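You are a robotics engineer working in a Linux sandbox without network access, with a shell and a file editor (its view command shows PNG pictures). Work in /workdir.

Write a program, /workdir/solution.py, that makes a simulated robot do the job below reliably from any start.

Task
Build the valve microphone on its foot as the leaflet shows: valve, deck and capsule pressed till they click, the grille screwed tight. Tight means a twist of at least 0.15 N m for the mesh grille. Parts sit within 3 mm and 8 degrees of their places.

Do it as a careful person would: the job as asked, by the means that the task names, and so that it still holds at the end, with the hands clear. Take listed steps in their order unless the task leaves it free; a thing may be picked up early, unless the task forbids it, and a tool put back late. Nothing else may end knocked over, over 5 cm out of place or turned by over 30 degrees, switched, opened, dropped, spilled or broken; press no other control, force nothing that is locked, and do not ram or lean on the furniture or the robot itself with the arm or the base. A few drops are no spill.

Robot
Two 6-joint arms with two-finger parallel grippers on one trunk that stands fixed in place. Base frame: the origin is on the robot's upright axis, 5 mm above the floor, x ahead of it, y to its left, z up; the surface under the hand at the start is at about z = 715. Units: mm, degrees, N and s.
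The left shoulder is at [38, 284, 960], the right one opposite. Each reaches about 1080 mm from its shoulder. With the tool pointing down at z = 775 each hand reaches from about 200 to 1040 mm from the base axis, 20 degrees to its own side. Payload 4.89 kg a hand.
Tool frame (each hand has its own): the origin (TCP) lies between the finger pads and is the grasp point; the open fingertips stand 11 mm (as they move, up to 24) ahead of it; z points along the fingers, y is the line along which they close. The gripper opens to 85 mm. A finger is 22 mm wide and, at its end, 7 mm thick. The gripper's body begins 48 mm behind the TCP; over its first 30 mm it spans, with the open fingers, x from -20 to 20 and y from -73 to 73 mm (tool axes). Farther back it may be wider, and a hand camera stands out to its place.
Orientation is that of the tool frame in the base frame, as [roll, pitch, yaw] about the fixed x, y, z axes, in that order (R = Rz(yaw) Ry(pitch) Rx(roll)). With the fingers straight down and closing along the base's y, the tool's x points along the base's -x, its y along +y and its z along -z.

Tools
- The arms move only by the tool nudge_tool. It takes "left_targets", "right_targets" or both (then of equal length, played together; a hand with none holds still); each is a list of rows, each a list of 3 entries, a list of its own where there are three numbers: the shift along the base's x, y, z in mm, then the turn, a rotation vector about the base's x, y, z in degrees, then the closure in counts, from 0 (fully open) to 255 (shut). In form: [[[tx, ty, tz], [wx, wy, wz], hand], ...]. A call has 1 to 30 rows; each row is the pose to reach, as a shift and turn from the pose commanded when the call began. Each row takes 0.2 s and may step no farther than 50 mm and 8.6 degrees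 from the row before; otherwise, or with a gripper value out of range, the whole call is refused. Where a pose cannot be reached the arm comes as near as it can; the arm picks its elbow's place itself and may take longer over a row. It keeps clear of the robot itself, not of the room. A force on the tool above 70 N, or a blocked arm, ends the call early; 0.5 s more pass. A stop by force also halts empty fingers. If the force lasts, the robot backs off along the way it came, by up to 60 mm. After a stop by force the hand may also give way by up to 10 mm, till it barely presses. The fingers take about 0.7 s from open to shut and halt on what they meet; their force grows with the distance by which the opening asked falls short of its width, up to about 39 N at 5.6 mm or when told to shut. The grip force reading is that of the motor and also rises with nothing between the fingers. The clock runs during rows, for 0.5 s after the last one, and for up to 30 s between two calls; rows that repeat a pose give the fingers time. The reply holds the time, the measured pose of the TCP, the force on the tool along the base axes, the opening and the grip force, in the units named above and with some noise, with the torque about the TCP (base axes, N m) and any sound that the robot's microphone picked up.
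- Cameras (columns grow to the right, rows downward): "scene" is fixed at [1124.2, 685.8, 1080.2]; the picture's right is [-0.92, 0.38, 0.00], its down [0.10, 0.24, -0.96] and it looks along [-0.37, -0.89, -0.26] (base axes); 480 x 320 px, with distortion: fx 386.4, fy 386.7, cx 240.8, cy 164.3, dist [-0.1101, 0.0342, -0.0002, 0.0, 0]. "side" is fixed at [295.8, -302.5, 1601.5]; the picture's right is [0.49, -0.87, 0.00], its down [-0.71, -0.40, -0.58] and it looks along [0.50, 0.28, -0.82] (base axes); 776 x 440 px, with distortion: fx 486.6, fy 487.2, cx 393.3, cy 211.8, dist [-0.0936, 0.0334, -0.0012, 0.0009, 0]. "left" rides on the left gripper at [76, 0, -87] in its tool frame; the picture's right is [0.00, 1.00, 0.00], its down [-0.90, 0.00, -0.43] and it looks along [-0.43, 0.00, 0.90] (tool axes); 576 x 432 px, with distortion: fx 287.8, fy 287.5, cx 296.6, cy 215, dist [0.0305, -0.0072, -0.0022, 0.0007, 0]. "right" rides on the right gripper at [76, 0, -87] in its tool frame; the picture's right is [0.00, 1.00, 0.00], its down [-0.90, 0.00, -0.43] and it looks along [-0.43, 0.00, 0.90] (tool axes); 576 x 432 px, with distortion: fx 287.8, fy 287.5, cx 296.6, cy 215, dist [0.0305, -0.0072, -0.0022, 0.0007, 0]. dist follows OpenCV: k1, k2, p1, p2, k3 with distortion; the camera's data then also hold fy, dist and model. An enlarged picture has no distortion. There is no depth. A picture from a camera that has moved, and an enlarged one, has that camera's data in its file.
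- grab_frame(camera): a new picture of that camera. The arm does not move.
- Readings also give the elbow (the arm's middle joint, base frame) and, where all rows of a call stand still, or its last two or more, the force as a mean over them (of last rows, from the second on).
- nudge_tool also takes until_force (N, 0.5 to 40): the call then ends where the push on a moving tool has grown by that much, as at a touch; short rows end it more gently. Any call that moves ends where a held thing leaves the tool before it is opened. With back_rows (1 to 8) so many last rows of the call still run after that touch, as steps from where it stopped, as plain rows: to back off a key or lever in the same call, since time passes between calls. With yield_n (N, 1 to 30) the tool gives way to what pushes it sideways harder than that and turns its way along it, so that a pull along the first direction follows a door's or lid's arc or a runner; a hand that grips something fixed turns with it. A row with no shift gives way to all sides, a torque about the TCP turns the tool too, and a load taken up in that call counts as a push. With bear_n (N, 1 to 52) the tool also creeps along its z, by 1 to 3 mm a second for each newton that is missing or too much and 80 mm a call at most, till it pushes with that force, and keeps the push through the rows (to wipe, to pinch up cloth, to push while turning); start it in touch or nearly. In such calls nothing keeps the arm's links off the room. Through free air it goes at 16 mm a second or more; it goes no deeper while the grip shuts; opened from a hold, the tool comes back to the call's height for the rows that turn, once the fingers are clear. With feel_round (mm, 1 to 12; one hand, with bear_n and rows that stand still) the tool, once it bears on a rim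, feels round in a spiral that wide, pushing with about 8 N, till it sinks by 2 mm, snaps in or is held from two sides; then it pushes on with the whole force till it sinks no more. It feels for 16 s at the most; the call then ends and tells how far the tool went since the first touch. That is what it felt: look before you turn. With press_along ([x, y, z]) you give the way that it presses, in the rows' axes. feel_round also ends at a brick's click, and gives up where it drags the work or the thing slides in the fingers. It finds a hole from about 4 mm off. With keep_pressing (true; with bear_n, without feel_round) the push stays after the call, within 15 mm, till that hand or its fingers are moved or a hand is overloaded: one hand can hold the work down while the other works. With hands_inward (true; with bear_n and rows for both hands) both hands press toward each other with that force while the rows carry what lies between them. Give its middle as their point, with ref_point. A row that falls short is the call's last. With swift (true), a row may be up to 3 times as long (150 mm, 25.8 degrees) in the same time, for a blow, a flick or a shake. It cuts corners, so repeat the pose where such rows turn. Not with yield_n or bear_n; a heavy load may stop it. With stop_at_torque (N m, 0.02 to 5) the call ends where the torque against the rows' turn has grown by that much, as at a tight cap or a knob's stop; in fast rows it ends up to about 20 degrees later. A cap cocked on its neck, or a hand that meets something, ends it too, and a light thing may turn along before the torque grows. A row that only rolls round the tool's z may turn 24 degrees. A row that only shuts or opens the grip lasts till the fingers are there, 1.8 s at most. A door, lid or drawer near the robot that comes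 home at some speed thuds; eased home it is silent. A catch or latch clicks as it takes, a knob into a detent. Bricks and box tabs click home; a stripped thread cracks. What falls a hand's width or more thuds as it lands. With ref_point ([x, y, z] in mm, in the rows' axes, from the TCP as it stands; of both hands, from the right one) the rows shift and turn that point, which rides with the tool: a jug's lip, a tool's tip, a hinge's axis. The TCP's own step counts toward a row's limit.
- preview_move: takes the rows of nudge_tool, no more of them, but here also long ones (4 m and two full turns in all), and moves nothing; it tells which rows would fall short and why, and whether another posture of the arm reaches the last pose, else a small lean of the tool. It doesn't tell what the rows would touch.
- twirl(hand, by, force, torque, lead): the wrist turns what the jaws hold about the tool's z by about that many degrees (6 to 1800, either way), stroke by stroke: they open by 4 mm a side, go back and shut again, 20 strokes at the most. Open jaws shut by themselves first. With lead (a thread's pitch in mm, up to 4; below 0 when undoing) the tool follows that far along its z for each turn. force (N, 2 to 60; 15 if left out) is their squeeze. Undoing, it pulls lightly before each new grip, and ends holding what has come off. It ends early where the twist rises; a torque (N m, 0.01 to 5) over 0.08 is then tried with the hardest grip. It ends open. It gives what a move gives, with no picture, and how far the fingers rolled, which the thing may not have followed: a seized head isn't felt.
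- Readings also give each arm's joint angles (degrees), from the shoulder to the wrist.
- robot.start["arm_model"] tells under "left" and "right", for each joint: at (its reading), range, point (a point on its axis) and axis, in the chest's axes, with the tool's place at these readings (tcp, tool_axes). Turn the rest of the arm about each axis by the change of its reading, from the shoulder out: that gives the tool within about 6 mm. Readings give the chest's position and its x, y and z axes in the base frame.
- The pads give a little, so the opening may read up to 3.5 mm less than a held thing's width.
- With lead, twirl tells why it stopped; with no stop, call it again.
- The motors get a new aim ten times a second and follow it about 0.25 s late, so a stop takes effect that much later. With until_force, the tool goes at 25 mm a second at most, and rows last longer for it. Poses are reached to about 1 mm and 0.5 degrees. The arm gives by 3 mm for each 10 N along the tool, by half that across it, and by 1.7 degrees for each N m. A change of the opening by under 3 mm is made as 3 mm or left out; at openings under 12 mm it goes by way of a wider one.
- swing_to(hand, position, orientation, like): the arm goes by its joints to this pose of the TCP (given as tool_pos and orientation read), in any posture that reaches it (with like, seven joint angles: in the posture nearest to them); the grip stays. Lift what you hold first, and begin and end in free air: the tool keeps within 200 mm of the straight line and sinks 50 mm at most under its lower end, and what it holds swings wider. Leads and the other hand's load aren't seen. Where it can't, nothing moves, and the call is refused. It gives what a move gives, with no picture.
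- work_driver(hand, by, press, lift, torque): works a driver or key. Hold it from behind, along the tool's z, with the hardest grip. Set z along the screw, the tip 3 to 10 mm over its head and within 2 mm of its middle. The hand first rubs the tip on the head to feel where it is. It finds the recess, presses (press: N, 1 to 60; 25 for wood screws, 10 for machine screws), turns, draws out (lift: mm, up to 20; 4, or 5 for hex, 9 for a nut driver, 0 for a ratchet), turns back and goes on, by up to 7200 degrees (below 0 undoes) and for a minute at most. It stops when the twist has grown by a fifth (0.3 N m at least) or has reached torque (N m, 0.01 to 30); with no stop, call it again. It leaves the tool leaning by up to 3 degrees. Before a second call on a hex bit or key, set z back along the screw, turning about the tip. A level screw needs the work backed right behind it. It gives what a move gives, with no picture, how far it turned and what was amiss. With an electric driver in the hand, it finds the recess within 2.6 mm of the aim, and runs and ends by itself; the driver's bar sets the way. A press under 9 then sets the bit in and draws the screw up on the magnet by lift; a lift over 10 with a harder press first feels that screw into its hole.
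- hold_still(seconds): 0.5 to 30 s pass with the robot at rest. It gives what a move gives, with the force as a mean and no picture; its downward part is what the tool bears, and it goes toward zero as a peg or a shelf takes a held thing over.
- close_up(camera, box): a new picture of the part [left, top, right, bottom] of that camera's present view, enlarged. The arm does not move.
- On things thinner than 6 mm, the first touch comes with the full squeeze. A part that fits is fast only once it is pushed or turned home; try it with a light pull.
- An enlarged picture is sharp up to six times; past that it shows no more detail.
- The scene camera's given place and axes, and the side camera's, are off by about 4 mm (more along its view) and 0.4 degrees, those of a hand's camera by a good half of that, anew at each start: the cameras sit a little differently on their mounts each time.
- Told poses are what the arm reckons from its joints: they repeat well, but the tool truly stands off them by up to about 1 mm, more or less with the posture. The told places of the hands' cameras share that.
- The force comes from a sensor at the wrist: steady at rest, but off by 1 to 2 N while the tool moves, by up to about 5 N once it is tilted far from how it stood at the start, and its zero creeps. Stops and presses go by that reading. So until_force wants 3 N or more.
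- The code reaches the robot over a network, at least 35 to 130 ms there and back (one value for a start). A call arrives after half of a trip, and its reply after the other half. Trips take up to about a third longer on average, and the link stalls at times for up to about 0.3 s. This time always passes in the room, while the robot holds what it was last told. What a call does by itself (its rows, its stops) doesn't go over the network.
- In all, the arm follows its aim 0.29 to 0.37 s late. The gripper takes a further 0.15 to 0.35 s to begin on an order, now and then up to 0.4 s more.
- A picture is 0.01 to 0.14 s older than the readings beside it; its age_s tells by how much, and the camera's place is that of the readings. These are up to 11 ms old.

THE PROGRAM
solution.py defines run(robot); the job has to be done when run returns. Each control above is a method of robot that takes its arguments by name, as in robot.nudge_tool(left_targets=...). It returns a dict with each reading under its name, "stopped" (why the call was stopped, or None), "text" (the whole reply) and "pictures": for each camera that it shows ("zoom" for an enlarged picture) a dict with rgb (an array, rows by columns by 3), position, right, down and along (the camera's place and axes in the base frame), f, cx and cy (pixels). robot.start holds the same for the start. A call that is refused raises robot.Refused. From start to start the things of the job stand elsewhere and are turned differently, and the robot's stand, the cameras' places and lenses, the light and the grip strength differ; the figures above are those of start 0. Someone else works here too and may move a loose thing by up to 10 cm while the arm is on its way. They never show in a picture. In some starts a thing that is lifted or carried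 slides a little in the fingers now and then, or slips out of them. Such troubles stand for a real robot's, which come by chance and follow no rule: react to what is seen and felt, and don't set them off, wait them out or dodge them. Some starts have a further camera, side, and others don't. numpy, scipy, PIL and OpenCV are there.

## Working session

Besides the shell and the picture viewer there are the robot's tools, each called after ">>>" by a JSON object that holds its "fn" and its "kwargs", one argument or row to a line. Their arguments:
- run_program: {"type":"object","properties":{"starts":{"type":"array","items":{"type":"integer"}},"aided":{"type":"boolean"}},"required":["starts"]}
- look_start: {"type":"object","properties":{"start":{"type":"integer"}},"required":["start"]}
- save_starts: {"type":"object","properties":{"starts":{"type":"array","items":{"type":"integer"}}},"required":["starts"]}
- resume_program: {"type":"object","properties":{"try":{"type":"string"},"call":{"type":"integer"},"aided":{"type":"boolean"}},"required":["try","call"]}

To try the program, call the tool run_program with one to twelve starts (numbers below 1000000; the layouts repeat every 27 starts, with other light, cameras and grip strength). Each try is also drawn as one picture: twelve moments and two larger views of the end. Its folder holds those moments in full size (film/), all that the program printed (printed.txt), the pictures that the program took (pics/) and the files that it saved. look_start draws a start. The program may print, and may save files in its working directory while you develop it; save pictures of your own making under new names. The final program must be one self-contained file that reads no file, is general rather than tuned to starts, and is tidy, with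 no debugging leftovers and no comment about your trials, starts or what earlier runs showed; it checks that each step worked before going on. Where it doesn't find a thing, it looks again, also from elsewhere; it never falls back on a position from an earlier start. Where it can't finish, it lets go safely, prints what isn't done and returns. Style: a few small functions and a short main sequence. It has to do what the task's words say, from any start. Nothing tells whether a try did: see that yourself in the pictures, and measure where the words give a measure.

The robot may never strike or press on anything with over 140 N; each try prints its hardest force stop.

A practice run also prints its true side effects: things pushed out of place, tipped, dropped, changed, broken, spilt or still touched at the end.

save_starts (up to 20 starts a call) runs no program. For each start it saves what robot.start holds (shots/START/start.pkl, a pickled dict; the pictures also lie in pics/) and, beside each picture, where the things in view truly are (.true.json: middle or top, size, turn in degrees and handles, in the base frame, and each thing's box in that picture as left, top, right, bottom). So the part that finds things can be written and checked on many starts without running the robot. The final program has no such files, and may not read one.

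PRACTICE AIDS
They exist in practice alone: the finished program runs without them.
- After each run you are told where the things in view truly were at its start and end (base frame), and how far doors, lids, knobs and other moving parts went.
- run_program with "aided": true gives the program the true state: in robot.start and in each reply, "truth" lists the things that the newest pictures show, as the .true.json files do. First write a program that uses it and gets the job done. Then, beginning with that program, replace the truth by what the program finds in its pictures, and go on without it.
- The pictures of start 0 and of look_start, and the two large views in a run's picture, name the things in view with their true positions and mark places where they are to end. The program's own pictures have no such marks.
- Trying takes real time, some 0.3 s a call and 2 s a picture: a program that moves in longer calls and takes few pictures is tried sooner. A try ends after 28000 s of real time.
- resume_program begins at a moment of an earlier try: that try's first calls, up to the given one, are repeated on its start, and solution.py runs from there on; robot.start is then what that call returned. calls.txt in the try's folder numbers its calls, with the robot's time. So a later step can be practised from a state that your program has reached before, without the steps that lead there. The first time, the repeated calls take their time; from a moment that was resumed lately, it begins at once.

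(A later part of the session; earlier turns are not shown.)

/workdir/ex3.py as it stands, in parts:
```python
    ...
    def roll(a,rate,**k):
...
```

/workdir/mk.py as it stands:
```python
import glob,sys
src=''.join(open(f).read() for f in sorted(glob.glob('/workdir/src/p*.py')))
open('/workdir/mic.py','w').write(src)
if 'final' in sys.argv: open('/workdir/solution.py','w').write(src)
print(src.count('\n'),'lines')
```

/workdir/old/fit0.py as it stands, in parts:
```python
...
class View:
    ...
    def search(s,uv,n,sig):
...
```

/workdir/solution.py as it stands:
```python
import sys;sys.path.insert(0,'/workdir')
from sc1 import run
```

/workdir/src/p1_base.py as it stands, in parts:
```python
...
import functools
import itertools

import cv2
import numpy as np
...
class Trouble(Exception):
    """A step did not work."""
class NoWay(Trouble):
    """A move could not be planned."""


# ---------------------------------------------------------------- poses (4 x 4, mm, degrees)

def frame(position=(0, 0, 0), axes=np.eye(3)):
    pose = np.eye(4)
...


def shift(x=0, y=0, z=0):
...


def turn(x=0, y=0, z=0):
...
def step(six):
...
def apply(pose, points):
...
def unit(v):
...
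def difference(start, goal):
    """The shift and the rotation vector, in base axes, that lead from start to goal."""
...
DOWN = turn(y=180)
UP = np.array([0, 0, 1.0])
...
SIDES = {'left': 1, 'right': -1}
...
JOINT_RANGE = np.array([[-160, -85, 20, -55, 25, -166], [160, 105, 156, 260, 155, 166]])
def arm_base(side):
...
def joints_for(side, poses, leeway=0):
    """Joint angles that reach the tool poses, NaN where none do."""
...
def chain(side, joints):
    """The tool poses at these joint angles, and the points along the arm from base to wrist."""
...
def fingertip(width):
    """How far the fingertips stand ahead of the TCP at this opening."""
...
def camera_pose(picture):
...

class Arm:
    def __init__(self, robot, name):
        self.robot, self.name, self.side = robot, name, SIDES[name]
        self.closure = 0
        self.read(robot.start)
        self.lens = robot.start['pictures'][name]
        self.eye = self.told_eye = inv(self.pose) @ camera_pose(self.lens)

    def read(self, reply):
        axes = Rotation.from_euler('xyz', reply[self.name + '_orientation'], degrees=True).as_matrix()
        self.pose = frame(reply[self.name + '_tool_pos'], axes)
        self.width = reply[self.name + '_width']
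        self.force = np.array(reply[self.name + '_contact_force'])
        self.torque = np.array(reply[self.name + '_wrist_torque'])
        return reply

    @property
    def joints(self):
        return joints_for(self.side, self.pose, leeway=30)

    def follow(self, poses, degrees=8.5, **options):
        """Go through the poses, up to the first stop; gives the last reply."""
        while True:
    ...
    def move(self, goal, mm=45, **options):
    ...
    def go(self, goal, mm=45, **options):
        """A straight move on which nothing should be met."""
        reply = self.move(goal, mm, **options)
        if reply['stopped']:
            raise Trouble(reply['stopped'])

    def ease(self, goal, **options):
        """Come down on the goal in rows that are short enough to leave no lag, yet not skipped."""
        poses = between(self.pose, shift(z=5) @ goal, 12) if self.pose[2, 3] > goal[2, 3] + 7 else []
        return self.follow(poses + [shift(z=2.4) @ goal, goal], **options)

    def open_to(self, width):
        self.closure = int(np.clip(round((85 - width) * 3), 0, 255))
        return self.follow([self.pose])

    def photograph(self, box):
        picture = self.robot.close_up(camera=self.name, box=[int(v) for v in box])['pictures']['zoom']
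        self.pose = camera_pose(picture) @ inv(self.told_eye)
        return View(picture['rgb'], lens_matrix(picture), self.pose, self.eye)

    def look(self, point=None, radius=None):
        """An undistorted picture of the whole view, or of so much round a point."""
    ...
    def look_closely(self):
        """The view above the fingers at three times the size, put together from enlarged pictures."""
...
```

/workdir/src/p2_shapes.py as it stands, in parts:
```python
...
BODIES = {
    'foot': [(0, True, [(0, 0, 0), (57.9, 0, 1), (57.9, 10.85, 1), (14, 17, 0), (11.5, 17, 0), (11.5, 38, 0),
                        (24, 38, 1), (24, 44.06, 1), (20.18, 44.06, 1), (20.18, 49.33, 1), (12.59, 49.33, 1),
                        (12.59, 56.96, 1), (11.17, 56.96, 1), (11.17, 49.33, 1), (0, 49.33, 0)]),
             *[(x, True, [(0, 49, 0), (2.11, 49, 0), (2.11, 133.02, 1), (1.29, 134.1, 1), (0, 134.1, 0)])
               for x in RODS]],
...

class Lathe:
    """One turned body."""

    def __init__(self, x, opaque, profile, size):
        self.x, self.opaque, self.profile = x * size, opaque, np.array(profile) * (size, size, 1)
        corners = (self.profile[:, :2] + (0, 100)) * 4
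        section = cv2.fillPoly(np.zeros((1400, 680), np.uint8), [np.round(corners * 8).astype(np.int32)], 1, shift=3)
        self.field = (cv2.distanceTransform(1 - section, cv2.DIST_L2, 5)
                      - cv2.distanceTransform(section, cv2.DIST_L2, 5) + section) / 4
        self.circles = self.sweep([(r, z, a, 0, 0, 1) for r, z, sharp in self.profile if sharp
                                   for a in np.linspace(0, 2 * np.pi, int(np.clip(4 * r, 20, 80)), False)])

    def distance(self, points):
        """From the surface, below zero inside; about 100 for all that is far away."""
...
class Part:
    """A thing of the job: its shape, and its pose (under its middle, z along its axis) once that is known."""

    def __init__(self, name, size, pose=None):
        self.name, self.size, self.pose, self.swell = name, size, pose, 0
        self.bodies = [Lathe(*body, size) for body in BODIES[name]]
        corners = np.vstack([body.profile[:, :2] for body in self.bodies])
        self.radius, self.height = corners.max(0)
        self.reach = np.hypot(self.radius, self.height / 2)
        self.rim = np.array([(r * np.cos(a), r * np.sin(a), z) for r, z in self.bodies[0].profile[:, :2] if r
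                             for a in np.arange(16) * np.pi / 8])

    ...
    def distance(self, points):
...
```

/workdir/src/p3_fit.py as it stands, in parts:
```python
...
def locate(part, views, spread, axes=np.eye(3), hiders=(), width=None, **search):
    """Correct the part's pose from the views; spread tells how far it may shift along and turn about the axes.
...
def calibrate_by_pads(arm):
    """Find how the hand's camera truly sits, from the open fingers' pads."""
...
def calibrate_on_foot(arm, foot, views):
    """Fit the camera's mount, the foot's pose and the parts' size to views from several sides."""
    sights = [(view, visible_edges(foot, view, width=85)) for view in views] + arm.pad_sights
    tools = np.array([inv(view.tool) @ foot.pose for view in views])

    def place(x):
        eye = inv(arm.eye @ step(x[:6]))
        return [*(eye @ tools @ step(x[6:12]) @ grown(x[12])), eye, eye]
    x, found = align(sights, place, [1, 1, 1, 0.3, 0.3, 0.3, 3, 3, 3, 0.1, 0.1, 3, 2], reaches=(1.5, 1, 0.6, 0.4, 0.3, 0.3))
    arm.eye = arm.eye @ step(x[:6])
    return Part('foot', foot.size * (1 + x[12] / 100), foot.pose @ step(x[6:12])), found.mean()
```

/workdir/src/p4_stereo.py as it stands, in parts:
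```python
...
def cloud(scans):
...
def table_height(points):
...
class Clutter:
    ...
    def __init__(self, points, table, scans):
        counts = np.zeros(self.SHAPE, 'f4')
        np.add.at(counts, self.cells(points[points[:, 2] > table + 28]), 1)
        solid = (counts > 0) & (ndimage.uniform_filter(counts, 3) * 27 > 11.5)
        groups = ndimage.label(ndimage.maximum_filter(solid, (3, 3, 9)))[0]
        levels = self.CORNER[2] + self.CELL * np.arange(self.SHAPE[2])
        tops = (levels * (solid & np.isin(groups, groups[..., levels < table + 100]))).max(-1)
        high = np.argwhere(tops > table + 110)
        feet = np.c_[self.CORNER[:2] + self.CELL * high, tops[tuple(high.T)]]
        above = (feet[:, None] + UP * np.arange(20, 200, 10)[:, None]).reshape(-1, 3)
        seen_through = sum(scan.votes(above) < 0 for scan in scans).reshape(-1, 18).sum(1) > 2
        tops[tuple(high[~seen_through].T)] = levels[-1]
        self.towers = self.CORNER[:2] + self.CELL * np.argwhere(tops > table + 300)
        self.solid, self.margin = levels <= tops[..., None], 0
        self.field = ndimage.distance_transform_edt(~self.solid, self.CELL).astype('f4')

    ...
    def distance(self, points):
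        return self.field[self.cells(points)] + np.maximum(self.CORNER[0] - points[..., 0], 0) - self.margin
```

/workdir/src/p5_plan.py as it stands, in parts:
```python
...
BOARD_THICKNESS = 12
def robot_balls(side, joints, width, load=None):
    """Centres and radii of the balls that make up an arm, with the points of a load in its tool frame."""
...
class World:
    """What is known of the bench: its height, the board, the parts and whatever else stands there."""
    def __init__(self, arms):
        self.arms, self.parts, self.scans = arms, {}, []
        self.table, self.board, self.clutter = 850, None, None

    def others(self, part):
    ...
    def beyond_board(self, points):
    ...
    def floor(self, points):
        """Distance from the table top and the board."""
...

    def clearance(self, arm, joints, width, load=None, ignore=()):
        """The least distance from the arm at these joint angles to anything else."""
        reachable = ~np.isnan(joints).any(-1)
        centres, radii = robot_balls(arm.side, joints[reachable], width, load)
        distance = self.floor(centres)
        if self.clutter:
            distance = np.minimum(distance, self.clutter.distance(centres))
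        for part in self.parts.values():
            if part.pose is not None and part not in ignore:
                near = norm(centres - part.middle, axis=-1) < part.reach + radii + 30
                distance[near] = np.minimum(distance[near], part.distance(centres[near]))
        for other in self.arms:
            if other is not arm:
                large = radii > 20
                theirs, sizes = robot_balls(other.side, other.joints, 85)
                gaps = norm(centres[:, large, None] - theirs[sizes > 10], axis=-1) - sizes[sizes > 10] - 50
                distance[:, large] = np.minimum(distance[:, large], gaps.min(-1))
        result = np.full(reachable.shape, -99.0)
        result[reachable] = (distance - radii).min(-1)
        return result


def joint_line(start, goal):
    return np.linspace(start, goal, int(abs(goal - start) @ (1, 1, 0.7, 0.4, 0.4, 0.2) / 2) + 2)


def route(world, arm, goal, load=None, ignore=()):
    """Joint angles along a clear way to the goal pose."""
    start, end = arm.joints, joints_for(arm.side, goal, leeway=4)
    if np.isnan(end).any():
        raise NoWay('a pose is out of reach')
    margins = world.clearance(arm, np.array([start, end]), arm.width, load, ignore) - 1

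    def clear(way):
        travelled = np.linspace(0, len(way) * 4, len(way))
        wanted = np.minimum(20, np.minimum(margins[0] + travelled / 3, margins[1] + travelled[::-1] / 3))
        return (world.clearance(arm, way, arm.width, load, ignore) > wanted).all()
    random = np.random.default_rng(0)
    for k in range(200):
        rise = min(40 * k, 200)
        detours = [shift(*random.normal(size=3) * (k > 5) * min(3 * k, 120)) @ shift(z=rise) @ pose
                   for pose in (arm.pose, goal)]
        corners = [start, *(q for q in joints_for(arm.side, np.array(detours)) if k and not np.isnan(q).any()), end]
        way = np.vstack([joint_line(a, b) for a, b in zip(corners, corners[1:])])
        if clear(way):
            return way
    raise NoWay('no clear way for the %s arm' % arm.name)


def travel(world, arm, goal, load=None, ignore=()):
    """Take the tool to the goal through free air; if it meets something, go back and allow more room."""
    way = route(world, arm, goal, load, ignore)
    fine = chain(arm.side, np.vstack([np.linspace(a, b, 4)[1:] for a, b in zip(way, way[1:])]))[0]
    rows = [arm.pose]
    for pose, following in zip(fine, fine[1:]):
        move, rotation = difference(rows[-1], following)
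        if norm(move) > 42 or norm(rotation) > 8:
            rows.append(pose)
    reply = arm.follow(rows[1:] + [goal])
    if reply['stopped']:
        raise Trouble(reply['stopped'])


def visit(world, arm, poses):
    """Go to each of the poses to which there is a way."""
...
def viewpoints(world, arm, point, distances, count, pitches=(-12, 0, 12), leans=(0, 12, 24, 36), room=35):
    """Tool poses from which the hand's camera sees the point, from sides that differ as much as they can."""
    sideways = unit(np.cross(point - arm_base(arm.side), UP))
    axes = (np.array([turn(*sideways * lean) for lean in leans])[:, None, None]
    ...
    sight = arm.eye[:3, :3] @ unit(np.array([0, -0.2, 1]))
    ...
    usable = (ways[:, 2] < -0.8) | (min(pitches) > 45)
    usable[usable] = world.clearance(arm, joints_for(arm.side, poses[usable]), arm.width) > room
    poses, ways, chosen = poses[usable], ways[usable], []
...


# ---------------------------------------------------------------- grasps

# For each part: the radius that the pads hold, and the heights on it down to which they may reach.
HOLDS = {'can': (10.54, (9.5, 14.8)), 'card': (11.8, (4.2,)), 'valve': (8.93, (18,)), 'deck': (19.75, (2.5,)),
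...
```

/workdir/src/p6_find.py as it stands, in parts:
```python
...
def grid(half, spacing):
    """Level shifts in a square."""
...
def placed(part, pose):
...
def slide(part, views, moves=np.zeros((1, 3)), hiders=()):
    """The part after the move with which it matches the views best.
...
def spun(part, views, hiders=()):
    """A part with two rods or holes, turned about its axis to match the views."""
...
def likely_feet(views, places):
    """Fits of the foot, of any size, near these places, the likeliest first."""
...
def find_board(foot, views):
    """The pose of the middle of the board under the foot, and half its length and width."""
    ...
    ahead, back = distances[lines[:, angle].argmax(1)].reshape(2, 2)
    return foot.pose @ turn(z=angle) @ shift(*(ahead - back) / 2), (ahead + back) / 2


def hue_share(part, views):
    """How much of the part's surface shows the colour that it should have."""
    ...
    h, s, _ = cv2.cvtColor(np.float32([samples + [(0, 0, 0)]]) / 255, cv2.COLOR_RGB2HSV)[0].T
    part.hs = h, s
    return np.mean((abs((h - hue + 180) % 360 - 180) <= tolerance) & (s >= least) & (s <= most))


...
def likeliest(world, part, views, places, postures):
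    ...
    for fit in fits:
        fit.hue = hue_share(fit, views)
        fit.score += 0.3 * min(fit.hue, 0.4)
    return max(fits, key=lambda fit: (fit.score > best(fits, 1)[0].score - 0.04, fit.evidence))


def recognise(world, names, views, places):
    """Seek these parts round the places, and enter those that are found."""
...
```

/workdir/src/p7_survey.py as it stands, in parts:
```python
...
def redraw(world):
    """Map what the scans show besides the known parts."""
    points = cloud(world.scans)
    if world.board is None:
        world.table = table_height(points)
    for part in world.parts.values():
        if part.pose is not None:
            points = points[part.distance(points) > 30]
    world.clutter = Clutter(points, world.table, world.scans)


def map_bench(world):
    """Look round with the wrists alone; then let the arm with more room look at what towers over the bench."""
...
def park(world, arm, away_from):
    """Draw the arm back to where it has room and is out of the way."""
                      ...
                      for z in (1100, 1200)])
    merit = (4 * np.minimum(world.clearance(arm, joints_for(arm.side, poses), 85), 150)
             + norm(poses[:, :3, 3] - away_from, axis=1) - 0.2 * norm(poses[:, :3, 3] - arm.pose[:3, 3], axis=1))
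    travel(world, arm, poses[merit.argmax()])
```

```bash
cd /workdir && python3 - <<'E'
p='src/p1_base.py';s=open(p).read()
s=s.replace('''    """A move could not be planned."""
''','''    """A move could not be planned."""


class Lost(Trouble):
    """A part is not where it was thought to be."""
''')
s=s.replace('''class Arm:
    def __init__(self, robot, name):
        self.robot, self.name, self.side = robot, name, SIDES[name]
        self.closure = 0
''','''class Arm:
    """An arm with its camera; part is what it holds, and held the pose of that in the tool frame."""

    def __init__(self, robot, name):
        self.robot, self.name, self.side = robot, name, SIDES[name]
        self.closure, self.clicks, self.part, self.held = 0, 0, None, None
''')
s=s.replace('''        self.pose = frame(reply[self.name + '_tool_pos'], axes)
''','''        self.stand(frame(reply[self.name + '_tool_pos'], axes))
''')
s=s.replace('''_wrist_torque'])
        return reply
''','''_wrist_torque'])
        self.clicks += bool(re.search('heard:.*(snap|click)', reply['text']))
        return reply

    def stand(self, pose):
        self.pose = pose
        if self.part:
            self.part.pose = pose @ self.held
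''')
s=s.replace("        self.pose = camera_pose(picture) @ inv(self.told_eye)\n","        self.stand(camera_pose(picture) @ inv(self.told_eye))\n")
s=s.replace("import itertools\n","import itertools\nimport re\n")
s=s.replace('''    def open_to(self, width):''','''    def bear(self, poses, force, **options):
        """Go through the poses while pushing down with this force."""
        return self.follow(poses, bear_n=force, press_along=[0, 0, -1], **options)

    def open_to(self, width):''')
s=s.replace('''        return self.follow(poses + [shift(z=2.4) @ goal, goal], **options)
''','''        unhindered(self.follow(poses + [shift(z=2.4) @ goal, goal], **options))
''')
s=s.replace('''        reply = self.move(goal, mm, **options)
        if reply['stopped']:
            raise Trouble(reply['stopped'])
''','''        unhindered(self.move(goal, mm, **options))
''')
s=s.replace('''class Arm:
''','''def unhindered(reply):
    if reply['stopped']:
        raise Trouble(reply['stopped'])


class Arm:
''')
open(p,'w').write(s)

p='src/p2_shapes.py';s=open(p).read()
s=s.replace('''}


class Lathe''','''}

# The leaflet's steps: how high above the foot's sole each part sits, and how high it begins to be guided.
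SEATS = {'can': (49.3, 57), 'card': (71.9, 134.1), 'valve': (74.7, 85.8), 'deck': (129.1, 134.1),
         'capsule': (139.4, 146.8), 'ring': (44.1, 146.8), 'tube': (53.9, 146.8), 'grille': (139, 147),
         'foam': (146.5, 182)}
CLICKING = ('valve', 'deck', 'capsule')
KEYED = ('card', 'deck')
REVERSIBLE = ('ring', 'tube')


class Lathe''')
s=s.replace('''    def __init__(self, x, opaque, profile, size):
        self.x, self.opaque, self.profile = x * size, opaque, np.array(profile) * (size, size, 1)
''','''    def __init__(self, x, opaque, profile, size, raised=0):
        self.x, self.opaque, self.profile = x * size, opaque, np.add(profile, (0, raised, 0)) * (size, size, 1)
''')
s=s.replace('''    def __init__(self, name, size, pose=None):
        self.name, self.size, self.pose, self.swell = name, size, pose, 0
        self.bodies = [Lathe(*body, size) for body in BODIES[name]]
''','''    def __init__(self, name, size, pose=None, built=()):
        self.name, self.size, self.pose, self.swell = name, size, pose, 0
        self.built, self.spin_known = built, False
        self.bodies = [Lathe(*body, size) for body in BODIES[name]]
        self.bodies += [Lathe(*body, size, SEATS[other][0]) for other in built for body in BODIES[other]]
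''')
open(p,'w').write(s)

p='src/p5_plan.py';s=open(p).read()
a=s.index("    def clearance(");b=s.index("def joint_line")
s=s[:a]+'''    def clearance(self, arm, joints, width=None, ignore=()):
        """The least distance from the arm and its load, at these joint angles, to anything else.

        With a width it is the room for close work with that opening: the load is left out, and
        distances count the more, the better the thing's place is known.
        """
        reachable, close = ~np.isnan(joints).any(-1), width is not None
        load = apply(arm.held, arm.part.rim) if arm.part and not close else None
        centres, radii = robot_balls(arm.side, joints[reachable], width if close else arm.width, load)
        exact, rough = (np.where(radii < 4, 5, 2), 0.4) if close else (np.ones(len(radii)), 1)
        gaps = (self.floor(centres) - radii) * exact
        if self.clutter:
            gaps = np.minimum(gaps, (self.clutter.distance(centres) - radii) * rough - 3 * close)
        for part in self.parts.values():
            if part.name not in ignore:
                near = np.nonzero(norm(centres - part.middle, axis=-1) < part.reach + radii + 30)
                gap = (part.distance(centres[near]) - radii[near[1]]) * (exact[near[1]] if part.name == 'foot' else 1)
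                gaps[near] = np.minimum(gaps[near], gap)
        for other in self.arms:
            if other is not arm and other.name not in ignore:
                large = radii > 20
                theirs, sizes = robot_balls(other.side, other.joints, 85)
                gap = norm(centres[:, large, None] - theirs[sizes > 10], axis=-1) - sizes[sizes > 10] - 50
                gaps[:, large] = np.minimum(gaps[:, large], gap.min(-1) - radii[large])
        result = np.full(reachable.shape, -99.0)
        result[reachable] = gaps.min(-1)
        return result


'''+s[b:]
s=s.replace("def route(world, arm, goal, load=None, ignore=()):","def route(world, arm, goal):")
s=s.replace(", arm.width, load, ignore)",")")
s=s.replace("def travel(world, arm, goal, load=None, ignore=()):","def travel(world, arm, goal):").replace("route(world, arm, goal, load, ignore)","route(world, arm, goal)")
s=s.replace('''    reply = arm.follow(rows[1:] + [goal])
    if reply['stopped']:
        raise Trouble(reply['stopped'])
''','''    reply = arm.follow(rows[1:] + [goal, goal])
    if re.search('blocked|force', reply['stopped'] or ''):
        reached = np.argmin([norm(np.concatenate(difference(row, arm.pose))) for row in rows])
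        arm.follow(rows[max(reached - 1, 0)::-1])
        world.margin += 10
    unhindered(reply)
''')
s=s.replace("(self.clutter.distance(centres) - radii)","(self.clutter.distance(centres) - radii - self.margin)")
s=s.replace("self.table, self.board, self.clutter = 850, None, None\n","""self.table, self.board, self.clutter, self.margin = 850, None, None, 0
        self.builder = self.size = self.ground = None

    @property
    def foot(self):
        return self.parts['foot']

    def partner(self, arm):
        return self.arms[arm is self.arms[0]]
""")
s=s.replace("joints_for(arm.side, poses[usable]), arm.width) > room","joints_for(arm.side, poses[usable])) > room")
s=s[:s.index("\n\n# ---------------------------------------------------------------- grasps")]
open(p,'w').write(s)
p='src/p4_stereo.py';s=open(p).read()
s=s.replace("self.solid, self.margin = levels <= tops[..., None], 0","self.solid = levels <= tops[..., None]").replace(" - self.margin","")
open(p,'w').write(s)

p='src/p7_survey.py';s=open(p).read()
s=s.replace('''        if part.pose is not None:
            points = points[part.distance(points) > 30]
''','''        points = points[part.distance(points) > 30]
''')
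s=s.replace("joints_for(arm.side, poses), 85), 150)","joints_for(arm.side, poses)), 150)")
s=s.replace('''    travel(world, arm, poses[merit.argmax()])
''','''    if norm(np.concatenate(difference(arm.pose, poses[merit.argmax()]))) > 5:
        travel(world, arm, poses[merit.argmax()])
''')
s=s.replace('''    """Map what the scans show besides the known parts."""
    points = cloud(world.scans)
    if world.board is None:
        world.table = table_height(points)
    for part in world.parts.values():
        points = points[part.distance(points) > 30]
''','''    """Map what the scans show besides the known parts."""
    for seen, part in itertools.product(world.scans, world.parts.values()):
        seen.points = seen.points[part.distance(seen.points) > 30]
    points = cloud(world.scans)
    if world.board is None:
        world.table = table_height(points)
''')
s+='''

def views_of(world, arm, point, radius, distances, count, room=35):
    """Enlarged pictures of what lies round a point, from several sides."""
    return [arm.look(point, radius) for _ in visit(world, arm, viewpoints(world, arm, point, distances, count, room=room))]


def find_foot(world):
    """Find the foot, choose the arm that builds on it, and measure the foot and that arm's camera together."""
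    views = [seen.view for seen in world.scans if seen.view.pose[2, 2] < -0.5]
    places = grid(480, 80) + (780, 0, world.table + 14)
    for foot in likely_feet(views, places[abs(places[:, 0] - 780) < 250]):
        for arm in world.arms:
            park(world, arm, foot.middle)
        arm = max(world.arms, key=lambda arm: len(viewpoints(world, arm, foot.middle, [290], 999)) + 20 * arm.side)
        views = views_of(world, arm, foot.middle, 100, [290], 4)
        if len(views) > 2 and locate(foot, views, [5, 5, 5, 0.01, 0.01, 3, 0.01], width=85, slack=15, reaches=(2, 1)):
            foot = spun(foot, views)
            eye = arm.eye
            for _ in range(2):
                foot, support = calibrate_on_foot(arm, foot, views)
            if support > 0.6:
                world.parts['foot'], world.builder, world.size = foot, arm, foot.size
                return
            arm.eye = eye
    raise Trouble('the foot was not found')


def find_parts(world, wanted):
    """Find the loose parts anew: look over the board and, while the wanted ones are missing, farther round."""
    foot, views = world.foot, []
    names = [name for name in BODIES if name not in ('foot', *foot.built)]
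    middle = world.board[0] if world.board else foot.pose
    rounds = [(world.builder, [(-140, 0), (150, 0)], 3, 200),
              (world.builder, [(-260, -150), (-260, 150), (280, 150), (280, -150)], 2, 400),
              (world.partner(world.builder), [(-200, 0), (200, 0)], 3, 400)]
    for arm, spots, count, margin in rounds:
        park(world, world.partner(arm), foot.middle)
        for spot in spots:
            poses = viewpoints(world, arm, (middle @ shift(*spot))[:3, 3], [400], count)
            views += [arm.look_closely() for _ in visit(world, arm, poses)]
        if world.board is None:
            world.board, world.table = find_board(foot, views), foot.pose[2, 3] - BOARD_THICKNESS
        world.parts, places = {'foot': foot}, foot.pose[:3, 3] + grid(600, 100)
        recognise(world, names, views, places[world.beyond_board(places) < margin])
        if all(name in world.parts for name in wanted):
            break
    redraw(world)


def survey(world):
    for arm in world.arms:
        calibrate_by_pads(arm)
    map_bench(world)
    find_foot(world)
    find_parts(world, SEATS)
    pose, half = world.board
    known = [*apply(pose, grid(1, 2) * (*half, 0)), *(part.middle for part in world.parts.values())]
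    world.ground = cv2.convexHull(np.float32(known)[:, :2].copy())
'''
open(p,'w').write(s)

p='src/p3_fit.py';s=open(p).read()
s=s.replace('''    arm.eye = arm.eye @ step(x[:6])
''','''    arm.eye = arm.eye @ step(x[:6])
    for view in views:
        view.eye = arm.eye
''')
open(p,'w').write(s)
p='src/p6_find.py';s=open(p).read()
s=s.replace("    part.hs = h, s\n","").replace('''        fit.hue = hue_share(fit, views)
        fit.score += 0.3 * min(fit.hue, 0.4)''','''        fit.score += 0.3 * min(hue_share(fit, views), 0.4)''')
s=s.replace('''    return foot.pose @ turn(z=angle) @ shift(*(ahead - back) / 2), (ahead + back) / 2
''','''    half = (ahead + back) / 2
    return foot.pose @ turn(z=angle) @ shift(*(ahead - back) / 2) @ turn(z=90 * half.argmax()), np.sort(half)[::-1]
''')
open(p,'w').write(s)
E
cat > src/p8_grasp.py <<'E'


# ---------------------------------------------------------------- choosing grasps

# For each part: the radius that the pads hold, how near they may come to the end that lies away
# from the hand, and whether that end is the part's top.
HOLDS = {'can': [(10.54, 9.5, False), (10.54, 14.8, False), (10.54, 6, True)],
         'card': [(11.8, 4.2, False), (19.67, 7, True)],
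         'valve': [(8.93, 18, False), (8.93, 18, True)],
         'deck': [(19.75, 2.5, False), (19.75, 2.5, True)],
         'capsule': [(14.95, 8.6, False), (14.95, 2, True)],
         'ring': [(24.2, 1.4, False), (24.2, 1.4, True)],
         'tube': [(24, 50, False), (24, 50, True)],
         'grille': [(24.28, 14, False), (24.28, 22, True)],
         'foam': [(29.47, 18, False), (29.47, 24, True)]}

# How the pads may lie on a part: the tool's tilt against the part's axis, where that axis crosses the
# pads (off their middle, and in from their end), and how little such a grip is liked.
TILTS = [(0, 0, 3.5, 0)] + [(sign * tilt, sign * aside, depth, cost) for sign in (1, -1) for tilt, aside, depth, cost in (
    (15, 3.75, 3.5, 3), (30, 7.5, 3.5, 6), (42, 7.5, 3.5, 9), (45, 0, 3.5, 13), (60, 0, 3.5, 20), (90, 0, 7, 30))]
BEARINGS = np.array([turn(z=angle) for angle in range(0, 360, 15)])
NEVER, OPENING, STANDOFF = 1000, 11, 50

Grip = collections.namedtuple('Grip', 'pose width cost')


def pads_at(low, width, tilt, aside, depth):
    """The tool's pose in a part's frame, with the pads' lowest point at height low."""
    height = low + 3.5 + (7.5 - abs(aside)) * abs(np.sin(np.radians(tilt)))
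    return shift(z=height) @ DOWN @ turn(y=-tilt) @ shift(-aside, 0, depth - fingertip(width))


def end_for_end(part):
    return shift(z=part.height) @ turn(y=180)


def grips(part):
    """The ways to hold the part, each at bearing zero, the best first."""
    options = [Grip((end_for_end(part) if top else turn()) @ pads_at(low * part.size, 2 * radius * part.size, *tilt),
                    2 * radius * part.size, cost + 0.1 * k)
               for k, (radius, low, top) in enumerate(HOLDS[part.name]) for *tilt, cost in TILTS]
    return sorted(options, key=lambda grip: grip.cost)


def awkwardness(world, arm, poses, width, rise, ignore=()):
    """How tight it is to grip or let go at these tool poses, and to carry straight up from there; NEVER if too tight."""
    backs = [poses @ shift(z=-back) for back in (0, 15, 30, STANDOFF)]
    rises = [shift(z=z) @ poses for z in np.linspace(0, rise, int(rise / 25) + 2)]
    joints = joints_for(arm.side, np.array(backs + rises))
    joints[:, np.isnan(joints).any((0, 2))] = np.nan
    room = np.minimum(world.clearance(arm, joints[:4], width + OPENING * (width > 0), ignore).min(0),
                      world.clearance(arm, joints[4:], width, ignore).min(0))
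    spare = np.nan_to_num(np.minimum(joints - JOINT_RANGE[0], JOINT_RANGE[1] - joints).min((0, 2)))
    return np.where(room > 1.5, 40 / np.clip(room, 1.5, 20) + 20 / (3 + spare), NEVER)


def spins(pose):
    """The pose, turned about the vertical to all bearings."""
    return shift(*pose[:3, 3]) @ BEARINGS @ frame(axes=pose[:3, :3])


def headroom(world, pose):
    """How far a part with this pose has to rise to be free."""
    foot = world.foot
    on_foot = norm((pose - foot.pose)[:2, 3]) < foot.radius
    return max(45, on_foot * (foot.pose[2, 3] + foot.height + 20 - pose[2, 3]))


def plan_grasp(world, arm, part, goals):
    """The best grip with which the arm can take the part to one of these poses, however turned; else None."""
    chosen = Grip(None, 0, NEVER)
    for grip in grips(part):
        if grip.cost + 4 > chosen.cost:
            break
        taking = awkwardness(world, arm, part.pose @ BEARINGS @ grip.pose, grip.width, headroom(world, part.pose),
                             [part.name])
        for goal in goals if taking.min() < NEVER else ():
            giving = awkwardness(world, arm, spins(goal) @ grip.pose, grip.width, headroom(world, goal), [part.name])
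            keyed = part.spin_known and norm((goal - world.foot.pose)[:2, 3]) < 5
            costs = grip.cost + taking + (np.minimum(giving, np.roll(giving, 12)) if keyed else giving.min())
            if costs.min() < chosen.cost:
                chosen = Grip(BEARINGS[costs.argmin()] @ grip.pose, grip.width, costs.min())
    return chosen if chosen.cost < NEVER else None


def seats(world, part):
    """The poses in which the part belongs on the foot, but for a turn about its axis."""
    seat = world.foot.pose @ shift(z=SEATS[part.name][0] * part.size)
    return [seat, seat @ end_for_end(part)] if part.name in REVERSIBLE else [seat]


def free_spots(world, arm, part):
    """A few places on the bench where this arm can put the part down and the building arm has room."""
    spots = world.foot.pose[:3, 3] + grid(400, 20)
    spots = spots[[cv2.pointPolygonTest(world.ground, spot[:2].tolist(), False) > 0 for spot in spots]]
    spots[:, 2] = world.level(spots)
    spots = spots[(world.level(spots[:, None] + grid(1, 2) * (part.reach + 6)) == spots[:, 2:]).all(1)]
    room = np.min([norm((spots - other.middle)[:, :2], axis=1) - other.reach for other in world.others(part)], 0)
    merit = np.minimum(room - part.radius, 90)
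    above = np.array([shift(*spot + UP * 60) @ BEARINGS[::6] @ DOWN for spot in spots])
    for worker in {arm, world.builder}:
        joints = joints_for(worker.side, above)
        merit += np.clip(world.clearance(worker, joints, ignore=[*SIDES, *BODIES]).max(1), -20, 30)
        merit -= 0.1 * np.maximum(norm(spots - arm_base(worker.side), axis=1) - 750, 0)
    chosen = []
    for spot in spots[np.argsort(-merit)]:
        if all(norm(spot - other) > 70 for other in chosen):
            chosen.append(spot)
    return chosen[:3]


def stands(world, arm, part, tilts):
    """Poses at free spots in which the part rests with its axis tilted by so much."""
    poses = [turn(y=tilt) @ shift(z=-part.height / 2) for tilt in tilts]
    return [shift(*spot - UP * apply(pose, part.rim)[:, 2].min()) @ pose
            for spot in free_spots(world, arm, part) for pose in poses]
E
cat > src/p9_job.py <<'E'


# ---------------------------------------------------------------- handling the parts

def examine(world, arm, part):
    """Measure a loose part from close by; gives it as it is, and the views."""
    others = world.others(part)
    arm.open_to(85)
    views = views_of(world, arm, part.middle, part.reach + 14, (200, 260), 2, 20)
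    fits = [copy.copy(part)] + [placed(part, part.pose @ end_for_end(part))] * (part.name in ('can', 'deck'))
    for fit in fits:
        fit.support = locate(fit, views, [4, 4, 3, 3, 3, 0.01, 1], fit.pose[:3, :3], others, 85, slack=9,
                             reaches=(1.3, 0.8, 0.5, 0.3, 0.2))
    part = max((slide(fit, views, hiders=others) for fit in fits), key=lambda fit: fit.evidence)
    if part.support < 0.45:
        raise Lost('the %s is not where it was' % part.name)
    if part.name == 'card':
        part = keyed(part, views, others)
    elif not part.spin_known:
        up = part.pose[2, :3]
        part.pose = part.pose @ turn(z=np.degrees(np.arctan2(up[1], up[0])))
    world.parts[part.name] = part
    return part, views


def keyed(part, views, hiders=()):
    """The part, turned so that its two holes lie as the views show them."""
    part = spun(part, views, hiders)
    locate(part, views, [0.5, 0.5, 0.5, 0.5, 0.5, 4, 0.01], part.pose[:3, :3], hiders)
    part.spin_known = True
    return part


def pick(world, arm, part, grip, views):
    """Take the part with this grip, after a last look, and lift it."""
    arm.open_to(min(grip.width + OPENING, 85))
    travel(world, arm, part.pose @ grip.pose @ shift(z=-STANDOFF))
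    last, others = arm.look(part.middle, part.reach + 10), world.others(part)
    spread = [1, 1, 1, 0.5, 0.5, 2 if part.name == 'card' else 0.01, 0.7]
    if locate(copy.copy(part), [last], spread, part.pose[:3, :3], others, arm.width, slack=2) < 0.4:
        raise Lost('the %s has been moved' % part.name)
    locate(part, views + [last], spread, part.pose[:3, :3], others, arm.width)
    arm.go(part.pose @ grip.pose @ shift(z=-25), until_force=8)
    arm.go(part.pose @ grip.pose, mm=2.5, until_force=6)
    arm.part, arm.held = world.parts.pop(part.name), inv(arm.pose) @ part.pose
    arm.held[1, 3] -= apply(arm.held, grip.pose[None, :3, 3] * UP)[0, 1]
    arm.open_to(grip.width - 5 if part.name == 'foam' else 0)
    if abs(arm.width + 2 - grip.width) > 4.5:
        let_go(world, arm)
        raise Lost('the fingers missed the %s' % part.name)
    arm.go(shift(z=headroom(world, part.pose)) @ arm.pose, mm=15)
    check_hold(arm)


def check_hold(arm):
    """See how the part now sits between the fingers."""
    part = arm.part
    views = [arm.look(part.middle, part.reach + 9)]
    across, axis = arm.pose[:3, 1], part.pose[:3, 2]
    axes = Rotation.from_matrix(np.c_[np.cross(across, axis), across, axis]).as_matrix()
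    spin = 3 if part.name == 'card' else 0.01
    firm, slid = copy.copy(part), copy.copy(part)
    firm.support = locate(firm, views, [1, 0.5, 0.4, 0.3, 1, spin, 0.2], axes, width=arm.width, slack=1.5)
    slid.support = locate(slid, views, [4, 0.5, 4, 0.5, 6, spin, 0.2], axes, width=arm.width, slack=9,
                          reaches=(2, 1.3, 0.8, 0.5, 0.3, 0.2))
    fit = slid if slid.support > firm.support + 0.05 else firm
    if fit.support > 0.4:
        arm.part, arm.held = fit, inv(arm.pose) @ fit.pose
    elif part.name != 'foam':
        raise Trouble('the %s does not sit in the fingers as it should' % part.name)


def let_go(world, arm):
    """Open the fingers a little and draw them back."""
    if arm.part:
        world.parts[arm.part.name], arm.part = arm.part, None
    arm.open_to(min(arm.width + OPENING, 85))
    arm.go(arm.pose @ shift(z=-STANDOFF), mm=15)


def best_turn(world, arm, goals):
    """Of these poses for the held part, the one with the most room for the arm."""
    rise = headroom(world, goals[0])
    poses = np.array(goals) @ inv(arm.held)
    costs = awkwardness(world, arm, poses, arm.width + 2, rise)
    if costs.min() >= NEVER:
        raise NoWay('the %s cannot be put there with this grip' % arm.part.name)
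    return goals[np.argmin(costs + 0.2 * norm(poses[:, :3, 0] - arm.pose[:3, 0], axis=1))]


def set_down(world, arm):
    """Put the held part on a free spot: upright if the grip allows, else on its side."""
    part = arm.part
    across = arm.held[1, :3]
    level = turn(z=-np.degrees(np.arctan2(-across[0], across[1])))
    for tilts in ((0,), (90, -90), (180,)):
        with contextlib.suppress(NoWay):
            goal = best_turn(world, arm, [pose @ level for stand in stands(world, arm, part, tilts) for pose in spins(stand)])
            travel(world, arm, shift(z=45) @ goal @ inv(arm.held))
            arm.move(shift(z=-8) @ goal @ inv(arm.held), mm=3, until_force=4)
            return let_go(world, arm)
    raise NoWay('there is no place to put the %s down' % part.name)


def show_underside(world, arm):
    """Let the other hand's camera find the holes under the held deck."""
    viewer = world.partner(arm)
    poses = [frame((x, 30 * arm.side + y, world.table + z)) @ turn(z=-yaw * arm.side) @ turn(y=-tilt) @ DOWN
             for z in (230, 280) for y in (0, 100) for x in (560, 480) for yaw, tilt in ((90, 60), (70, 70))]
    poses = [pose for pose in poses if world.clearance(arm, joints_for(arm.side, pose[None]))[0] > 30]
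    for _ in visit(world, arm, poses):
        deck = arm.part
        spots = viewpoints(world, viewer, deck.middle, (260, 310), 999, (50, 60, 70, 80), (0,), 25)
        spots.sort(key=lambda pose: unit((pose @ viewer.eye)[:3, 3] - deck.middle) @ deck.pose[:3, 2])
        for _ in visit(world, viewer, spots[:6:2]):
            views, fit = [viewer.look(deck.middle, deck.reach + 14)], copy.copy(deck)
            if locate(fit, views, [4, 4, 4, 1, 1, 0.01, 0.5], fit.pose[:3, :3], slack=9) > 0.35:
                angle = difference(deck.pose, keyed(fit, views).pose)[1] @ deck.pose[:3, 2]
                arm.held, deck.spin_known = arm.held @ turn(z=angle), True
                return park(world, viewer, world.foot.middle)
        park(world, viewer, world.foot.middle)
    raise Trouble('the holes under the deck were not seen')


# ---------------------------------------------------------------- building

def check_foot(world, arm):
    """Measure the foot from where the hand stands; if it is gone from there, seek it."""
    foot, held = copy.copy(world.foot), [arm.part] if arm.part else []
    foot.pose = shift(z=world.level(foot.middle[None])[0] - foot.pose[2, 3]) @ foot.pose
    views = [arm.look(foot.pose[:3, 3] + UP * 0.45 * foot.height, 0.9 * foot.reach)]
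    if locate(foot, views, [2, 2, 0.5, 0.01, 0.01, 2, 0.01], hiders=held, width=arm.width, slack=6,
              reaches=(1.3, 0.8, 0.5, 0.3, 0.2)) < 0.45:
        raise Trouble('the foot is not where it was')
    world.parts['foot'] = foot


def lower(world, arm, seat):
    """Bring the held part over its seat, given in the foot's frame, and down; tells whether it got there."""
    name = arm.part.name
    height, guided = np.array(SEATS[name]) * world.size

    def tool(above):
        return world.foot.pose @ shift(z=above) @ seat @ inv(arm.held)
    travel(world, arm, tool(world.foot.height - height + 20))
    for above in sorted({world.foot.height + 12, guided + 6}, reverse=True):
        arm.ease(tool(above - height), until_force=5)
        check_hold(arm)
        check_foot(world, arm)
    arm.go(tool(guided - height + 3))
    short = {'grille': 6, 'foam': 25}.get(name, 2.5)
    for feel in range(4):
        if feel:
            arm.bear([arm.pose] * 3, 9, feel_round=2)
        arm.move(shift(z=tool(-5)[2, 3] - arm.pose[2, 3]) @ arm.pose if feel else tool(-5), mm=2.5, until_force=4)
        if arm.pose[2, 3] < tool(short)[2, 3]:
            return True
    return False


def insert(world, arm):
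    """Put the held part on the foot and let go of it."""
    part = arm.part
    goals = [pose for seat in seats(world, part) for pose in spins(seat)[::12 if part.name in KEYED else 1]]
    seat = inv(world.foot.pose) @ best_turn(world, arm, goals)
    for _ in range(3):
        if lower(world, arm, seat):
            let_go(world, arm)
            return check_seat(world, arm, world.parts[part.name])
        arm.go(shift(z=headroom(world, arm.part.pose)) @ arm.pose, mm=10)
    raise Trouble('the %s does not go into its place' % part.name)


def check_seat(world, arm, part):
    """Look at a part on the foot; gives how far it stands above its seat."""
    views = [arm.look(part.middle, part.reach + 15)]
    support = locate(part, views, [0.7, 0.7, 3, 0.5, 0.5, 0.01, 0.2], hiders=[world.foot], width=arm.width, slack=5)
    if support < 0.4:
        raise Lost('the %s is not on the foot' % part.name)
    return part.middle[2] - part.height / 2 - seats(world, part)[0][2, 3]


def press(world, arm, part, forces):
    """Push on the part's top with the shut fingers, harder and harder, till it clicks."""
    options = [(cost + extra, pose) for *tilt, cost in TILTS[:5]
               for poses in [spins(part.pose) @ pads_at(part.height + 2, 0, *tilt)]
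               for pose, extra in zip(poses, awkwardness(world, arm, poses, 0, 40, [part.name])
                                      + 0.2 * norm(poses[:, :3, 0] - arm.pose[:3, 0], axis=1))]
    cost, goal = min(options, key=lambda option: option[0])
    if cost >= NEVER:
        raise NoWay('there is no room to press the %s' % part.name)
    arm.open_to(0)
    travel(world, arm, shift(z=25) @ goal)
    clicks = arm.clicks
    arm.move(shift(z=-12) @ goal, mm=2.5, until_force=4)
    for force in forces:
        if arm.clicks == clicks:
            arm.bear([shift(z=arm.pose[2, 3] - goal[2, 3]) @ goal] * 8, force)
    arm.go(shift(z=35) @ goal, mm=10)
    arm.open_to(60)


def plan_stroke(world, arm, grille):
    """The grip's width, and the tool poses of as long a clockwise stroke on the grille as the arm can make."""
    axis = frame(grille.pose[:3, 3], world.foot.pose[:3, :3])
    for grip in grips(grille):
        poses = axis @ np.array([turn(z=-angle) for angle in range(0, 600, 8)]) @ grip.pose
        free = awkwardness(world, arm, poses, grip.width, 5, [grille.name]) < 15
        runs = [[pose for pose, _ in run] for usable, run in itertools.groupby(zip(poses, free), lambda pair: pair[1])
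                if usable]
        if runs and len(max(runs, key=len)) > 7:
            return grip.width, max(runs, key=len)[:30]
    raise NoWay('there is no room to turn the grille')


def screw(world, arm, grille):
    """Run the grille down stroke by stroke; then tighten it, bearing down so that the foot does not turn along."""
    width, stroke = plan_stroke(world, arm, grille)
    arm.open_to(width + OPENING)
    travel(world, arm, stroke[0] @ shift(z=-STANDOFF))
    arm.go(stroke[0], mm=5, until_force=6)
    snug, push = False, 9
    for _ in range(400 // len(stroke)):
        zero = arm.torque[2]
        arm.open_to(0)
        if abs(arm.width + 2 - width) > 4.5:
            raise Lost('the fingers missed the grille')
        if snug:
            for pose in stroke[1:]:
                unhindered(arm.bear([pose] * 3, push))
                if arm.torque[2] - zero > TIGHT:
                    return let_go(world, arm)
            snug, push = False, min(push + 4, 20)
        else:
            snug = arm.bear(stroke[1:], 3, stop_at_torque=0.08)['stopped']
        reached = np.argmin([norm(difference(arm.pose, pose)[1]) for pose in stroke])
        arm.open_to(width + OPENING)
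        unhindered(arm.follow(stroke[reached::-1]))
    raise Trouble('the grille does not get tight')


TIGHT = 0.28


def fetch(world, name):
    """End with the part in the building hand, held so that it can be built in; turn or pass it over if need be."""
    builder, helper = world.builder, world.partner(world.builder)
    for _ in range(4):
        for arm in (builder, helper):
            park(world, world.partner(arm), world.foot.middle)
            part = world.parts[name]
            if not plan_grasp(world, arm, part, stands(world, arm, part, (0, 90, -90))):
                continue
            part, views = examine(world, arm, part)
            grip = plan_grasp(world, arm, part, seats(world, part)) if arm is builder else None
            if grip:
                return pick(world, arm, part, grip, views)
            grip = (plan_grasp(world, arm, part, stands(world, arm, part, (0,)))
                    or plan_grasp(world, arm, part, stands(world, arm, part, (90, -90))))
            if grip:
                pick(world, arm, part, grip, views)
                set_down(world, arm)
                break
        else:
            break
    raise NoWay('the %s cannot be gripped' % name)


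def build_in(world, name):
    """Do one step of the leaflet."""
    arm = world.builder
    fetch(world, name)
    if name == 'deck':
        show_underside(world, arm)
    clicks = arm.clicks
    above = insert(world, arm)
    part = world.parts[name]
    if name in CLICKING and arm.clicks == clicks:
        press(world, arm, part, (12, 20, 28, 36, 44, 52))
        if arm.clicks == clicks:
            raise Trouble('the %s did not click' % name)
    elif name == 'foam':
        press(world, arm, part, (4, 6))
    elif name == 'grille':
        screw(world, arm, part)
    above = check_seat(world, arm, part)
    if abs(above) > 2.5:
        raise Trouble('the %s sits %.1f mm off its seat' % (name, above))
    world.parts['foot'] = Part('foot', world.size, world.foot.pose, (*world.foot.built, world.parts.pop(name).name))


def run(robot):
    world = World([Arm(robot, name) for name in SIDES])
    survey(world)
    for name in SEATS:
        build_in(world, name)
E
python3 mk.py; cat > t9.py <<'E'
import sys,time
from dev import *
cv2.setNumThreads(1)
def desc(part,g):
    if not g: return '-'
    z=g.pose[:3,2];return '%d/%d(%.0f)'%(np.degrees(np.arccos(-z[2]))*np.sign(-g.pose[2,0]+1e-9),np.degrees(np.arccos(-(part.pose@g.pose)[2,2])),g.cost)
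for n in map(int,sys.argv[1:]):
    w=pickle.load(open(f'data/y{n}.pkl','rb'));m=pickle.load(open(f'data/m{n}.pkl','rb'));w.margin=0;t=time.time()
    for a,q in zip(w.arms,m['joints']): a.part=None;a.pose=chain(a.side,q)[0]
    w.builder=b=w.arms[m['k']];h=w.partner(b);b.pose=frame((300,b.side*350,1200))@DOWN
    w.parts={k:Part(k,p.size,p.pose) for k,p in w.parts.items()};redraw(w)
    pose, half = w.board
    w.ground = cv2.convexHull(np.float32([*apply(pose, grid(1, 2) * (*half, 0)), *(part.middle for part in w.parts.values())])[:, :2].copy())
    out=[];built=()
    for name in SEATS:
        part=w.parts[name];up=part.pose[2,:3];part.pose=part.pose@turn(z=np.degrees(np.arctan2(up[1], up[0])));part.spin_known=name=='card'
        g=plan_grasp(w,b,part,seats(w,part));s=name[:4]+' '+desc(part,g)
        if not g:
            for a in (b,h):
                for tl in ((0,),(90,-90)):
                    g=g or plan_grasp(w,a,part,stands(w,a,part,tl))
                    if g: break
                if g: break
            s+=f' {a.name}{tl[0]} '+desc(part,g);q=placed(part,stands(w,a,part,tl)[0]);s+=' @%s '%q.pose[:2,3].round()+desc(q,plan_grasp(w,b,q,seats(w,q)))
        if name=='grille':
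            part.pose=seats(w,part)[0];st=plan_stroke(w,b,part)[1];s+=' stroke %d t%d'%(len(st),np.degrees(np.arccos(-st[0][2,2])))
        out.append(s);built+=(name,);del w.parts[name];w.parts['foot']=Part('foot',w.size,w.foot.pose,built)
    print(n,b.name,' | '.join(out),'%.0fs'%(time.time()-t),flush=True)
E
export OMP_NUM_THREADS=1 OPENBLAS_NUM_THREADS=1; python3 t9.py 0 1 2 3 4 5 & python3 t9.py 6 8 9 10 11 16; wait
```

```text
1463 linesTraceback (most recent call last):
Traceback (most recent call last):
  File "/workdir/t9.py", line 2, in <module>
    from dev import *
  File "/workdir/t9.py", line 2, in <module>
    from dev import *
  File "/workdir/dev.py", line 2, in <module>
    import mic
  File "/workdir/dev.py", line 2, in <module>
    import mic
  File "/workdir/mic.py", line 1075, in <module>
    Grip = collections.namedtuple('Grip', 'pose width cost')
           ^^^^^^^^^^^
  File "/workdir/mic.py", line 1075, in <module>
    Grip = collections.namedtuple('Grip', 'pose width cost')
           ^^^^^^^^^^^
NameError: name 'collections' is not defined. Did you forget to import 'collections'?
NameError: name 'collections' is not defined. Did you forget to import 'collections'?
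```

```bash
cd /workdir && sed -i '1i import collections' src/p1_base.py && python3 mk.py; export OMP_NUM_THREADS=1 OPENBLAS_NUM_THREADS=1; python3 t9.py 0 1 2 3 4 5 > o1 2>&1 & python3 t9.py 6 8 9 10 11 16 >o2 2>&1; wait; cat o1 o2
```

```text
1464 lines
0 right can - left0 15/14(10) @[ 674. -160.] 42/42(14) | card 0/0(5) | valv 15/15(9) | deck 30/31(13) | caps 42/41(23) | ring 42/42(20) | tube 0/0(8) | gril 0/13(5) stroke 30 t0 | foam 0/0(7) 5s
1 left can 0/3(8) | card 0/0(6) | valv 15/14(9) | deck - right90 - @[698. 212.] 59/33(25) | caps 0/0(10) | ring -138/42(22) | tube 180/0(7) | gril 0/0(5) stroke 30 t0 | foam 0/3(7) 4s
/workdir/t9.py:6: RuntimeWarning: invalid value encountered in arccos
  z=g.pose[:3,2];return '%d/%d(%.0f)'%(np.degrees(np.arccos(-z[2]))*np.sign(-g.pose[2,0]+1e-9),np.degrees(np.arccos(-(part.pose@g.pose)[2,2])),g.cost)
Traceback (most recent call last):
  File "/workdir/t9.py", line 17, in <module>
    g=plan_grasp(w,b,part,seats(w,part));s=name[:4]+' '+desc(part,g)
                                                        ~~~~^^^^^^^^
  File "/workdir/t9.py", line 6, in desc
    z=g.pose[:3,2];return '%d/%d(%.0f)'%(np.degrees(np.arccos(-z[2]))*np.sign(-g.pose[2,0]+1e-9),np.degrees(np.arccos(-(part.pose@g.pose)[2,2])),g.cost)
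                          ~~~~~~~~~~~~~^~~~~~~~~~~~~~~~~~~~~~~~~~~~~~~~~~~~~~~~~~~~~~~~~~~~~~~~~~~~~~~~~~~~~~~~~~~~~~~~~~~~~~~~~~~~~~~~~~~~~~~~~~~~~~~~~
ValueError: cannot convert float NaN to integer
6 left can - right90 - @[611. -25.] - | card - right90 - @[616. -25.] - | valv 30/30(17) | deck 15/15(9) | caps 30/26(18) | ring -138/41(20) | tube 30/29(14) | gril 59/32(25) stroke 19 t15 | foam 15/14(10) 5s
8 right can 15/15(9) | card 15/15(10) | valv 0/0(5) | deck 30/30(12) | caps 30/26(17) | ring -138/42(19) | tube 30/59(19) | gril - right90 -165/15(11) @[ 452. -147.] 30/59(11) stroke 30 t0 | foam 0/0(7) 5s
9 right can 30/29(12) | card 0/0(5) | valv 0/0(5) | deck 0/0(6) | caps - right90 120/30(32) @[807.  29.] - | ring -138/41(22) | tube 0/0(8) | gril 0/0(5) stroke 30 t0 | foam 0/0(7) 4s
10 right can 30/30(17) | card 42/41(23) | valv 0/0(5) | deck 15/15(13) | caps 0/35(10) | ring 42/42(21) | tube 0/0(7) | gril 0/0(5) stroke 30 t0 | foam 0/0(6) 3s
11 left can - right90 - @[588. -63.] - | card - right90 - @[592. -63.] - | valv - left0 30/29(13) @[639. -83.] 15/15(28) | deck 15/37(21) | caps - right90 - @[589. -63.] - | ring 42/42(22) | tube 150/30(14) | gril 15/15(8) stroke 13 t14 | foam 30/30(13) 7s
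16 right can 30/29(12) | card - right0 30/29(12) @[ 667. -211.] 0/0(8) | valv 0/0(6) | deck 0/0(6) | caps - left90 - @[ 657. -191.] - | ring 42/42(18) | tube -138/48(20) | gril 0/0(5) stroke 30 t0 | foam 15/14(10) 4s
```

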